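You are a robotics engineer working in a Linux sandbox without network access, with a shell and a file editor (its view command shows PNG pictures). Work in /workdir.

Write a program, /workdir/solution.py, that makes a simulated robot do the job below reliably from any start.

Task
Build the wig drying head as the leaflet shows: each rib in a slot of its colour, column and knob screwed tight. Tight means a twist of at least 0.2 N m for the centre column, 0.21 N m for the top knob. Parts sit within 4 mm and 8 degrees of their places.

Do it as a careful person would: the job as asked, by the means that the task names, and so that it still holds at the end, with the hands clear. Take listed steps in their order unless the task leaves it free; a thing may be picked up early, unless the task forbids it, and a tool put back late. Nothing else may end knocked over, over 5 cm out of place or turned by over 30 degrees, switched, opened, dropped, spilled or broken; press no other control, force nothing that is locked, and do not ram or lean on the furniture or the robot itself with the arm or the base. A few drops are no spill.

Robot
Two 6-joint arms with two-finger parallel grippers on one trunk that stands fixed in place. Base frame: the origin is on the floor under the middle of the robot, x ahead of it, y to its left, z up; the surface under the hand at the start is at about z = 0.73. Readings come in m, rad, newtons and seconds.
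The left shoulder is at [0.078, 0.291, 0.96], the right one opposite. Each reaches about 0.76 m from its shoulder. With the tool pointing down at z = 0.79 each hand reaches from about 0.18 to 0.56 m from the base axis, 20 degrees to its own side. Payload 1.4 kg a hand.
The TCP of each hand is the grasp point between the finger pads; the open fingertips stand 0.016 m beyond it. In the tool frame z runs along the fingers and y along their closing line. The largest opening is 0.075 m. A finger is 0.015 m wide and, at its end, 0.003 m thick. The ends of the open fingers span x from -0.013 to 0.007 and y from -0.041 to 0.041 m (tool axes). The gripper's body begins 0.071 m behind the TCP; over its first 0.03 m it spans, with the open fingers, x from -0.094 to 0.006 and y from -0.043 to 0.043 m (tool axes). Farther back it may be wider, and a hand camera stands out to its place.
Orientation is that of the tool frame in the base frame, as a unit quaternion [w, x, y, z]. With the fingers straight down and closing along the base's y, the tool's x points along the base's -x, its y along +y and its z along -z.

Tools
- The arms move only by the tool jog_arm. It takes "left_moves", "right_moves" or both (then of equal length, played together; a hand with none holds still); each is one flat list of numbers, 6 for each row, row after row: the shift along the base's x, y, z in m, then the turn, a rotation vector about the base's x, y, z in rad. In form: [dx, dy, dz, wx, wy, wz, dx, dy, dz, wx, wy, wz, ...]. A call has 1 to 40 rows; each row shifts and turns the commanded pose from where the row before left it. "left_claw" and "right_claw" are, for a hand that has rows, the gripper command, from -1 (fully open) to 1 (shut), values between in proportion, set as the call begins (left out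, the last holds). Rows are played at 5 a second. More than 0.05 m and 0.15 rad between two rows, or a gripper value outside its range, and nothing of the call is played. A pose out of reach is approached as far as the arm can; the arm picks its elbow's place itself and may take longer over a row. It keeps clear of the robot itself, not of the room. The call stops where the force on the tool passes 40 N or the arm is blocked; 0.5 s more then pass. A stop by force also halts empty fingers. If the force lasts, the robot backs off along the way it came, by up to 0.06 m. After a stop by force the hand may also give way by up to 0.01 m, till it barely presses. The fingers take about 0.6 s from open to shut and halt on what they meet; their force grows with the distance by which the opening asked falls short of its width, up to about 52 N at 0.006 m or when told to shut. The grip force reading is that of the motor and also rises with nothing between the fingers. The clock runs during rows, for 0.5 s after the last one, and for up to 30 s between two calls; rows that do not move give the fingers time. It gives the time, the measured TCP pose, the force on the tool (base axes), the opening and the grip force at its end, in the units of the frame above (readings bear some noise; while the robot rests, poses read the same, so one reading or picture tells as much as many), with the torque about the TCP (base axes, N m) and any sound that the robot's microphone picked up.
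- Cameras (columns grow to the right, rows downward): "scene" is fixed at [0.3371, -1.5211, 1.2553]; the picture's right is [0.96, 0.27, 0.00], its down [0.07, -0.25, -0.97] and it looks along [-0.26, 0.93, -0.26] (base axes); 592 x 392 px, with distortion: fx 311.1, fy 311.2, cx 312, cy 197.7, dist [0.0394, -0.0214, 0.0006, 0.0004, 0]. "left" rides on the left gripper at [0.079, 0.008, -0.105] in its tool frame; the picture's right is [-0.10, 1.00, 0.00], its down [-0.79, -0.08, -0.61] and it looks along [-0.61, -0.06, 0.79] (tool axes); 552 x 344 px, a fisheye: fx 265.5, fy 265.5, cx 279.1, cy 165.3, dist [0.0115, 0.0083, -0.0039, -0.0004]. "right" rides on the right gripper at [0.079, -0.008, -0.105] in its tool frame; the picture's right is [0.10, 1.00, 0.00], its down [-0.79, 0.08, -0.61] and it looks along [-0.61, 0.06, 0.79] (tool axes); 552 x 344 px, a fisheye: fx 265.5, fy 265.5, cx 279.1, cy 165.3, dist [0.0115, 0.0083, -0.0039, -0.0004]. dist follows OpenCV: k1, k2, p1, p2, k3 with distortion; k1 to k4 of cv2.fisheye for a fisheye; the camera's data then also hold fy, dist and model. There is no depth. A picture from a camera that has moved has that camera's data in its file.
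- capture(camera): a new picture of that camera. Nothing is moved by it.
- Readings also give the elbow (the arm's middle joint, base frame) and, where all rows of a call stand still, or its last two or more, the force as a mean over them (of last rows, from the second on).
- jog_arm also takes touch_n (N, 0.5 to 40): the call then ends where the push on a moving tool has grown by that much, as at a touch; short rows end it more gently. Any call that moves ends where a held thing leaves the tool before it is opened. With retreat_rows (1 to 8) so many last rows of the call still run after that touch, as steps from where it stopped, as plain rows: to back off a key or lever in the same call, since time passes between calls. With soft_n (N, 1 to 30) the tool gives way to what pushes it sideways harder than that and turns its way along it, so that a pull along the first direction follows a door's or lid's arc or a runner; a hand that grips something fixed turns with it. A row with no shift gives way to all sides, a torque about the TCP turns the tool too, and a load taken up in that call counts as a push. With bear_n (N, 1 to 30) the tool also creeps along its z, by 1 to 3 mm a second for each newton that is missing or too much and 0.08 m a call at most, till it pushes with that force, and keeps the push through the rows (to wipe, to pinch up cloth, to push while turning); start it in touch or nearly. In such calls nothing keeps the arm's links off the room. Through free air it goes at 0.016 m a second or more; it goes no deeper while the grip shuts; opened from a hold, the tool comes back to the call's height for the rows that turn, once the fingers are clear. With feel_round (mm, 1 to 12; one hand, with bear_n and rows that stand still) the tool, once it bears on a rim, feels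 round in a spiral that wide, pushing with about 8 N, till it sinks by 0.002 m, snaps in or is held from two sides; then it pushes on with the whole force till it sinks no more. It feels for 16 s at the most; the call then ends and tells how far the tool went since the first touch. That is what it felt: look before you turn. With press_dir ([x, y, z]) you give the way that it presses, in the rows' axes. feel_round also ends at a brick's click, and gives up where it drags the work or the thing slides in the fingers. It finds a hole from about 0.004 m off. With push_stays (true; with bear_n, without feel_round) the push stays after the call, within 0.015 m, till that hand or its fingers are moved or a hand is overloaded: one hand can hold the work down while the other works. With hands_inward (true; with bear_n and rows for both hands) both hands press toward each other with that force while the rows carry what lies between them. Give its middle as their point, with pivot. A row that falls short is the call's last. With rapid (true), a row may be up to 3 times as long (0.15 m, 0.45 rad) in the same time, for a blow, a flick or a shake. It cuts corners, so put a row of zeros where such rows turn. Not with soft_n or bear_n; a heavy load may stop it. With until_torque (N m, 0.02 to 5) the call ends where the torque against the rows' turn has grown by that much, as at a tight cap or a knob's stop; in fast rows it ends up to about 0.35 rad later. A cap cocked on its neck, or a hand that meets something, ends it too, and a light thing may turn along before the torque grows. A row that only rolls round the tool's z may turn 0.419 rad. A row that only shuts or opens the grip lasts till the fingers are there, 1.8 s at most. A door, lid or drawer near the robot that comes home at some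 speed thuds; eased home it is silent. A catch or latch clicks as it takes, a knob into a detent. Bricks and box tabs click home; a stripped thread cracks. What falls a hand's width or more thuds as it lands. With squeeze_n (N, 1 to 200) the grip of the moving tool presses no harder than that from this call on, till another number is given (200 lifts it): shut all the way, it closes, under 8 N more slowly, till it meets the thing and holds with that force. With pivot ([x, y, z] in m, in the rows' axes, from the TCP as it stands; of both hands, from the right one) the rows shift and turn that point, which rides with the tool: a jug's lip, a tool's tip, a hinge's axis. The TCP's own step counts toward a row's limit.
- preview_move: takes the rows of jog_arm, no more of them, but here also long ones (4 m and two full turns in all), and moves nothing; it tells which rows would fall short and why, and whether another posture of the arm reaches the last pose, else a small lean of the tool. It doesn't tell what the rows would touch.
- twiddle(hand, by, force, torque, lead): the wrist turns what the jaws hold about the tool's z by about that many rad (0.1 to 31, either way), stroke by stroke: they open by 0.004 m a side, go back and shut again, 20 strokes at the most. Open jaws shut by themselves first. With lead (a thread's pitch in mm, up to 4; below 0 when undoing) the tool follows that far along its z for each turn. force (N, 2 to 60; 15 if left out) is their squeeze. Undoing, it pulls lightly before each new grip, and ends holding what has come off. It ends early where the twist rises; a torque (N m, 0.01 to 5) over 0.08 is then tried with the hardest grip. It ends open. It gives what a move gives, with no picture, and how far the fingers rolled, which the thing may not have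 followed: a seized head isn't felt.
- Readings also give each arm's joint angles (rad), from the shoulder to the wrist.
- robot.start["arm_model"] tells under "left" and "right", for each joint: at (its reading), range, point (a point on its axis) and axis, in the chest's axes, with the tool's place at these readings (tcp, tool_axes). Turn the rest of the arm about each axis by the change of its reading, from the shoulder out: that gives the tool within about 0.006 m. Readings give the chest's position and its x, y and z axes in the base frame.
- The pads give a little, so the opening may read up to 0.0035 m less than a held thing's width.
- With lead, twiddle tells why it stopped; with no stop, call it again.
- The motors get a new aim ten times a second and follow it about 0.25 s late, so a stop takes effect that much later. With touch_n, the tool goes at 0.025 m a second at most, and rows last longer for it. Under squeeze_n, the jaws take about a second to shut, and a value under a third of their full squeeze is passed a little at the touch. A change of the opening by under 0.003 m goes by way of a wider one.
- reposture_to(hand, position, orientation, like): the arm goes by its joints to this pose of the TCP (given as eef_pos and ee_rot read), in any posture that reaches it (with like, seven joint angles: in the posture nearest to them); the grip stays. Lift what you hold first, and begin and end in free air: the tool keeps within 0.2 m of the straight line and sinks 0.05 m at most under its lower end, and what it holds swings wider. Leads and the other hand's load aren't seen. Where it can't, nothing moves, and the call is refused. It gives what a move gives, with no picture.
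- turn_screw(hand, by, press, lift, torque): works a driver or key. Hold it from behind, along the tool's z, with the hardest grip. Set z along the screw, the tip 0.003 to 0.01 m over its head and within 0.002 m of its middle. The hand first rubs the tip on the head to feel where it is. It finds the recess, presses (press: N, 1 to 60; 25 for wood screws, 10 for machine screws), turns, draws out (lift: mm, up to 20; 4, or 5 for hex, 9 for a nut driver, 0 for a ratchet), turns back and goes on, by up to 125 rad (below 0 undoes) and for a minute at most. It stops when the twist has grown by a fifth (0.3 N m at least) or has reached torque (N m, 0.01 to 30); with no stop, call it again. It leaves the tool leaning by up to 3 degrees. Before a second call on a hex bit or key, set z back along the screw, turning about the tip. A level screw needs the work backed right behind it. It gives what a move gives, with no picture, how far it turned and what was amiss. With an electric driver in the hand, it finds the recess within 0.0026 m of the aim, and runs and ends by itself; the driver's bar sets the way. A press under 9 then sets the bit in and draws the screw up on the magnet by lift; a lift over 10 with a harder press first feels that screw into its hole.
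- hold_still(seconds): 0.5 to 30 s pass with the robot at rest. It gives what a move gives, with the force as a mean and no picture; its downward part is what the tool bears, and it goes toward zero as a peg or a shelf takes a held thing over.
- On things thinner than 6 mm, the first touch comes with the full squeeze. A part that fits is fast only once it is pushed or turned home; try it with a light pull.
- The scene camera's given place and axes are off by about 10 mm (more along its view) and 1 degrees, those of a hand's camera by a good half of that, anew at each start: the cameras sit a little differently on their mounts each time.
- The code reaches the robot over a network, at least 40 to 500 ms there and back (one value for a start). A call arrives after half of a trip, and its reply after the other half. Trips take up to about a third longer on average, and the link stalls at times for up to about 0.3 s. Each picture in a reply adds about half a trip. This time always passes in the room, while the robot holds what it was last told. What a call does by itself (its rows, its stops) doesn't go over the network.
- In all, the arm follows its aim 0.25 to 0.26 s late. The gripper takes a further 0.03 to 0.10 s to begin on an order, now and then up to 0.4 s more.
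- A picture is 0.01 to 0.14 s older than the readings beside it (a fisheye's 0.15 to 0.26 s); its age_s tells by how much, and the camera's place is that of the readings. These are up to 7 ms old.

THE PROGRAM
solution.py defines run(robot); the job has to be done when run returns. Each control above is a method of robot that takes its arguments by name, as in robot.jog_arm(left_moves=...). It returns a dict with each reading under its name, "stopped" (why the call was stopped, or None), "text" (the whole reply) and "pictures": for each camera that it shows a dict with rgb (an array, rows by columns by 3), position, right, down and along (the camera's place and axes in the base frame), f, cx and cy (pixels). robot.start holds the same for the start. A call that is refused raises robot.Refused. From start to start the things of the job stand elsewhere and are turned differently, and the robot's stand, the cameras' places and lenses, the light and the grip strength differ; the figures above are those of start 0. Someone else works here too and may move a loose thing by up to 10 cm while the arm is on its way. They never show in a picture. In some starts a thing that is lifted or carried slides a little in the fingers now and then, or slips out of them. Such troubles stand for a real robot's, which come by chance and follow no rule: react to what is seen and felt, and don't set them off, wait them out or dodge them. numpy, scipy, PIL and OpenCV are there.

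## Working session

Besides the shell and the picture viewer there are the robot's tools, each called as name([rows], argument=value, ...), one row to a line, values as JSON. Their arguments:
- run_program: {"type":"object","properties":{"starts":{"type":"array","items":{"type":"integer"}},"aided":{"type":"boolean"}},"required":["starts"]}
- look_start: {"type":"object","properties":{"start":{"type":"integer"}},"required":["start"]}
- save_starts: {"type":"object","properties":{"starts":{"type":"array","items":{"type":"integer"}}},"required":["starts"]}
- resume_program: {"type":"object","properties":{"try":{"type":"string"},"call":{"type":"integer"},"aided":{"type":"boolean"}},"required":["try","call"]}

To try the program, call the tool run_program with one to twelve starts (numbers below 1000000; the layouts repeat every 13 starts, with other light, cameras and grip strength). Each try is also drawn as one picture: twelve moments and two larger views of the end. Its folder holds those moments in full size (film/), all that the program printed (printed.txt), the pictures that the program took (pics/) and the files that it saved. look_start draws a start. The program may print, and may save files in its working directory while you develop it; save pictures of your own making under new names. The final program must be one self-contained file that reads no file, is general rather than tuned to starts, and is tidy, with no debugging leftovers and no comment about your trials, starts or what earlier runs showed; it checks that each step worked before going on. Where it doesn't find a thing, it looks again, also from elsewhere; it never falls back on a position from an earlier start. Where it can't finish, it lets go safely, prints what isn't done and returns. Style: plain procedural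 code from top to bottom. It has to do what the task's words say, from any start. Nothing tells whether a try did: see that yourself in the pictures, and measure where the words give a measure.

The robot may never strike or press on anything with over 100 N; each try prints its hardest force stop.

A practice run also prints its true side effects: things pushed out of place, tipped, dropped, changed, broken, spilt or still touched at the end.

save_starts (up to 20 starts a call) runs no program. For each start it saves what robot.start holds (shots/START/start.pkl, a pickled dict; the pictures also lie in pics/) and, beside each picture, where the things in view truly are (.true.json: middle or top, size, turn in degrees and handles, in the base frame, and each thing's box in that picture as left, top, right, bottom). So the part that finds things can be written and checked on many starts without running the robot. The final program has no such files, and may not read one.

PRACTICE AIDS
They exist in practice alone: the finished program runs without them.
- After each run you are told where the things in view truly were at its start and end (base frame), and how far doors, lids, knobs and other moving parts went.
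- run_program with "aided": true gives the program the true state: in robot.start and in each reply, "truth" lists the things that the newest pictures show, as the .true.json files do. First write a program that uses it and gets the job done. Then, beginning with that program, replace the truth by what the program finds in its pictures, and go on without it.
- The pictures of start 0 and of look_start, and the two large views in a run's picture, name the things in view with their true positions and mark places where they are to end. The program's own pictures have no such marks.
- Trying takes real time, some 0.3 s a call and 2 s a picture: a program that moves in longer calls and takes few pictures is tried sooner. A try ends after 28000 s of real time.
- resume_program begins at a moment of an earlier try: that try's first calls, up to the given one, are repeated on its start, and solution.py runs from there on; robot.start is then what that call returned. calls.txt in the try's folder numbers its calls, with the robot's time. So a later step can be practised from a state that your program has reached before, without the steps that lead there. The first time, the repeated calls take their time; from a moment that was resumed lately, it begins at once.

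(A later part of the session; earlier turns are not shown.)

```bash
cd /workdir; cut -c1-400 runs/007*/printed.txt | sed 's/ T \[[^]]*\] op/ op/'
```

```text
1 snap  left
2  left t 35.5 p [0.3423 0.0266 0.9027] d [0.  0.  0.1] [0. 0. 0.] F [-3.6, 3.3, -2.0] op 0.0286 52.2 
[0.34  0.026 0.786] (array([0.343, 0.029, 0.887]), -67.0, 0)
3  left t 36.4 p [0.3423 0.0265 0.9027] d [ 0.  -0.1  0.1] [0. 0. 0.] F [-2.6, 3.0, -1.2] op 0.0286 51.9 
OFFSET [0.002, 0]
10 down left t 44.2 p [0.3438 0.0209 0.8656] d [-0.3 -2.1  3.2] [-0.1 -0.1  0.1] F [0.9, 1.2, 1.3] op 0.0285 51.9 
       [ 4. -3.] bottom 0.83 -67.0 0 foot (array([0.34 , 0.026, 0.786]), -45.0, 0)
11 feel left t 61.7 p [0.3453 0.0201 0.8641] d [ 1.2 -2.9  1.7] [ 1.2  1.9 -0.1] F [-4.8, 4.9, 9.2] op 0.0285 51.9  the left tool went since the first touch: [0.0014, -0.0004, -0.0004]
       [ 5. -3.] bottom 0.829 -67.0 2 foot (array([0.34 , 0.026, 0.786]), -45.0, 0)
12  left t 62.8 p [0.3453 0.0201 0.8641] d [0. 0. 0.] [0. 0. 0.] F [-4.2, 5.7, 8.4] op 0.0285 52.3 
       [ 5. -3.] bottom 0.829 -67.0 2 foot (array([0.34 , 0.026, 0.786]), -45.0, 0)
13 down left t 64.3 p [0.3453 0.0199 0.8636] d [ 0.  -0.2  9.5] [ 0.2 -0.1  0.1] F [-5.1, 4.7, 12.9] op 0.0285 52.1 
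       [ 5. -3.] bottom 0.829 -67.0 2 foot (array([0.34 , 0.026, 0.786]), -45.0, 0)
14 up left t 66.2 p [0.3548 0.0128 0.8889] d [  9.5  -7.3 -25.2] [-0.3 -0.9  0.2] F [0.1, 0.0, -0.4] op 0.0285 52.2 
       [ 14. -11.] bottom 0.852 -67.0 1 foot (array([0.34 , 0.026, 0.786]), -45.0, 0)
15  left t 67.2 p [0.3568 0.0121 0.8912] d [ 11.5  -8.  -22.9] [-0.3 -0.7  0.1] F [2.5, -3.5, 1.0] op 0.0285 51.8 
OFFSET [0.002, 0]
22 down left t 75.1 p [0.3439 0.0206 0.8781] d [ 12.1 -10.3  -4.8] [-1.4 -1.9  0. ] F [0.6, -0.8, 8.1] op 0.0285 51.8 
       [ 4. -4.] bottom 0.843 -67.0 2 foot (array([0.34 , 0.026, 0.786]), -45.0, 0)
23 path left t 79.2 p [0.3439 0.0207 0.8781] d [ 12.1 -10.2  -4.8] [-1.6 -2.6  0.2] F [-1.2, 1.0, 6.1] op 0.0285 51.8 
       [ 4. -4.] bottom 0.843 -67.0 3 foot (array([0.34 , 0.026, 0.786]), -45.0, 0)
24 path left t 83.3 p [0.3444 0.0205 0.8783] d [ 12.6 -10.4  -4.6] [-1.3 -2.4  0.2] F [-1.0, 0.3, 7.7] op 0.0285 51.5 
       [ 5. -4.] bottom 0.843 -67.0 3 foot (array([0.34 , 0.026, 0.786]), -45.0, 0)
25 path left t 87.3 p [0.3446 0.0202 0.8784] d [ 12.8 -10.7  -4.5] [-1.  -2.7  0.3] F [1.4, -1.2, 7.9] op 0.0285 52.2 
       [ 5. -5.] bottom 0.843 -67.0 3 foot (array([0.34 , 0.026, 0.786]), -45.0, 0)
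26 down left t 88.8 p [0.3448 0.0204 0.8779] d [ 13.  -10.5   5. ] [-1.4 -3.   0.3] F [1.0, -1.9, 12.5] op 0.0285 51.9 
       [ 5. -5.] bottom 0.843 -67.0 3 foot (array([0.34 , 0.026, 0.786]), -45.0, 0)
27 up left t 90.8 p [0.34   0.025  0.9049] d [  8.2  -5.9 -28. ] [ 0.3 -1.1  0.1] F [0.3, -0.1, -1.5] op 0.0285 52.1 
       [-1.  0.] bottom 0.868 -67.0 1 foot (array([0.34 , 0.026, 0.786]), -45.0, 0)
28  left t 91.6 p [0.3401 0.025  0.905 ] d [  8.3  -5.9 -27.9] [ 0.3 -1.1  0.1] F [-0.3, -0.2, -1.9] op 0.0285 52.0 
OFFSET [0, 0.003]
32 down left t 96.8 p [0.342  0.0272 0.8663] d [ 12.  -10.  -12.9] [-1.  -2.3  0.3] F [-0.4, 0.5, 1.7] op 0.0285 52.1 
       [2. 2.] bottom 0.83 -67.0 2 foot (array([0.34 , 0.026, 0.786]), -45.0, 0)
33 path left t 100.9 p [0.342  0.0274 0.8655] d [ 12.   -9.8 -13.7] [-1.2 -2.   0.1] F [-3.8, 2.7, 1.9] op 0.0285 52.1 
       [2. 2.] bottom 0.83 -67.0 2 foot (array([0.34 , 0.026, 0.786]), -45.0, 0)
34 path left t 105.0 p [0.3421 0.027  0.8657] d [ 12.1 -10.2 -13.5] [-0.9 -2.1  0.2] F [-0.2, -0.4, 2.4] op 0.0285 51.9 
       [2. 2.] bottom 0.83 -67.0 2 foot (array([0.34 , 0.026, 0.786]), -45.0, 0)
35 path left t 109.1 p [0.3427 0.0254 0.8657] d [ 12.7 -11.8 -13.5] [-0.9 -2.3  0.3] F [3.2, -2.4, 3.8] op 0.0285 51.8 
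       [3. 1.] bottom 0.83 -67.0 2 foot (array([0.34 , 0.026, 0.786]), -45.0, 0)
36 down left t 110.6 p [0.3429 0.0256 0.8653] d [ 12.9 -11.6  -3.9] [-1.  -2.3  0.3] F [1.7, -3.1, 8.1] op 0.0285 52.4 
       [3. 1.] bottom 0.83 -67.0 3 foot (array([0.34 , 0.026, 0.786]), -45.0, 0)
37 up left t 112.7 p [0.3387 0.0296 0.9016] d [  8.7  -7.6 -27.6] [ 0.2 -1.1  0.1] F [2.8, -2.6, -1.5] op 0.0285 52.2 
       [-2.  5.] bottom 0.865 -67.0 1 foot (array([0.34 , 0.026, 0.786]), -45.0, 0)
38  left t 113.6 p [0.3389 0.0297 0.9016] d [  8.9  -7.5 -27.6] [ 0.2 -1.1  0.2] F [-0.2, -0.2, -1.9] op 0.0285 52.1 
OFFSET [-0.002, 0]
45 down left t 121.4 p [0.3381 0.0216 0.8651] d [ 12.6 -10.2 -10.4] [-1.2 -2.2  0.1] F [0.2, -0.3, 5.0] op 0.0285 52.3 
       [-1. -2.] bottom 0.829 -67.0 2 foot (array([0.34 , 0.026, 0.786]), -45.0, 0)
46 path left t 125.5 p [0.3383 0.0218 0.8651] d [ 12.8 -10.  -10.4] [-1.2 -2.5  0.1] F [-0.8, 0.4, 4.6] op 0.0285 52.2 
       [-1. -2.] bottom 0.829 -67.0 3 foot (array([0.34 , 0.026, 0.786]), -45.0, 0)
47 path left t 129.6 p [0.3387 0.0216 0.8651] d [ 13.2 -10.2 -10.4] [-0.9 -2.4  0.2] F [1.1, -1.6, 5.3] op 0.0285 52.5 
       [-1. -3.] bottom 0.829 -67.0 2 foot (array([0.34 , 0.026, 0.786]), -45.0, 0)
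48 path left t 133.7 p [0.3387 0.0213 0.8652] d [ 13.2 -10.5 -10.3] [-0.9 -2.5  0.3] F [2.9, -3.8, 5.0] op 0.0285 52.1 
       [-1. -4.] bottom 0.829 -67.0 3 foot (array([0.34 , 0.026, 0.786]), -45.0, 0)
49 down left t 135.2 p [0.3387 0.0211 0.8646] d [ 13.2 -10.7  -0.9] [-1.1 -2.5  0.3] F [0.5, -1.7, 10.8] op 0.0285 51.7 
       [-1. -4.] bottom 0.829 -67.0 3 foot (array([0.34 , 0.026, 0.786]), -45.0, 0)
50 up left t 137.1 p [0.3342 0.0261 0.8978] d [  8.7  -5.7 -27.7] [ 0.3 -1.1  0.1] F [0.7, -1.1, -3.0] op 0.0285 52.0 
       [-6.  1.] bottom 0.861 -67.0 1 foot (array([0.34 , 0.026, 0.786]), -45.0, 0)
51  left t 138.0 p [0.3339 0.0259 0.8977] d [  8.4  -5.9 -27.8] [ 0.3 -1.1  0.1] F [0.2, -0.1, -1.8] op 0.0285 52.8 
OFFSET [0, -0.002]
58 down left t 145.8 p [0.3433 0.0217 0.8689] d [ 11.5 -10.1 -12.8] [-1.  -2.2  0.3] F [0.1, -0.1, 1.6] op 0.0285 51.9 
       [ 3. -3.] bottom 0.833 -67.0 2 foot (array([0.34 , 0.026, 0.786]), -45.0, 0)
59 path left t 149.9 p [0.3438 0.0227 0.8661] d [ 12.   -9.1 -15.6] [-0.9 -2.1  0.1] F [0.2, -0.3, 1.4] op 0.0285 52.1 
       [ 4. -2.] bottom 0.83 -67.0 2 foot (array([0.34 , 0.026, 0.786]), -45.0, 0)
60 path left t 154.0 p [0.3445 0.0223 0.8661] d [ 12.7  -9.5 -15.6] [-0.8 -2.   0.3] F [2.6, -2.0, 2.5] op 0.0285 52.5 
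       [ 4. -2.] bottom 0.83 -67.0 2 foot (array([0.34 , 0.026, 0.786]), -45.0, 0)
61 path left t 158.1 p [0.3439 0.0217 0.8659] d [ 12.1 -10.1 -15.8] [-0.6 -1.9  0.3] F [3.2, -3.1, 3.4] op 0.0285 51.3 
       [ 4. -3.] bottom 0.83 -67.0 2 foot (array([0.34 , 0.026, 0.786]), -45.0, 0)
62 down left t 159.6 p [0.3437 0.0214 0.8655] d [ 11.9 -10.4  -6.2] [-0.7 -2.1  0.3] F [3.1, -2.8, 8.1] op 0.0285 51.8 
       [ 4. -3.] bottom 0.83 -67.0 2 foot (array([0.34 , 0.026, 0.786]), -45.0, 0)
63 up left t 161.7 p [0.3415 0.0252 0.9027] d [  9.7  -6.6 -29. ] [ 0.3 -1.   0.2] F [-0.1, -0.9, -2.2] op 0.0285 51.9 
       [1. 0.] bottom 0.866 -67.0 1 foot (array([0.34 , 0.026, 0.786]), -45.0, 0)
```

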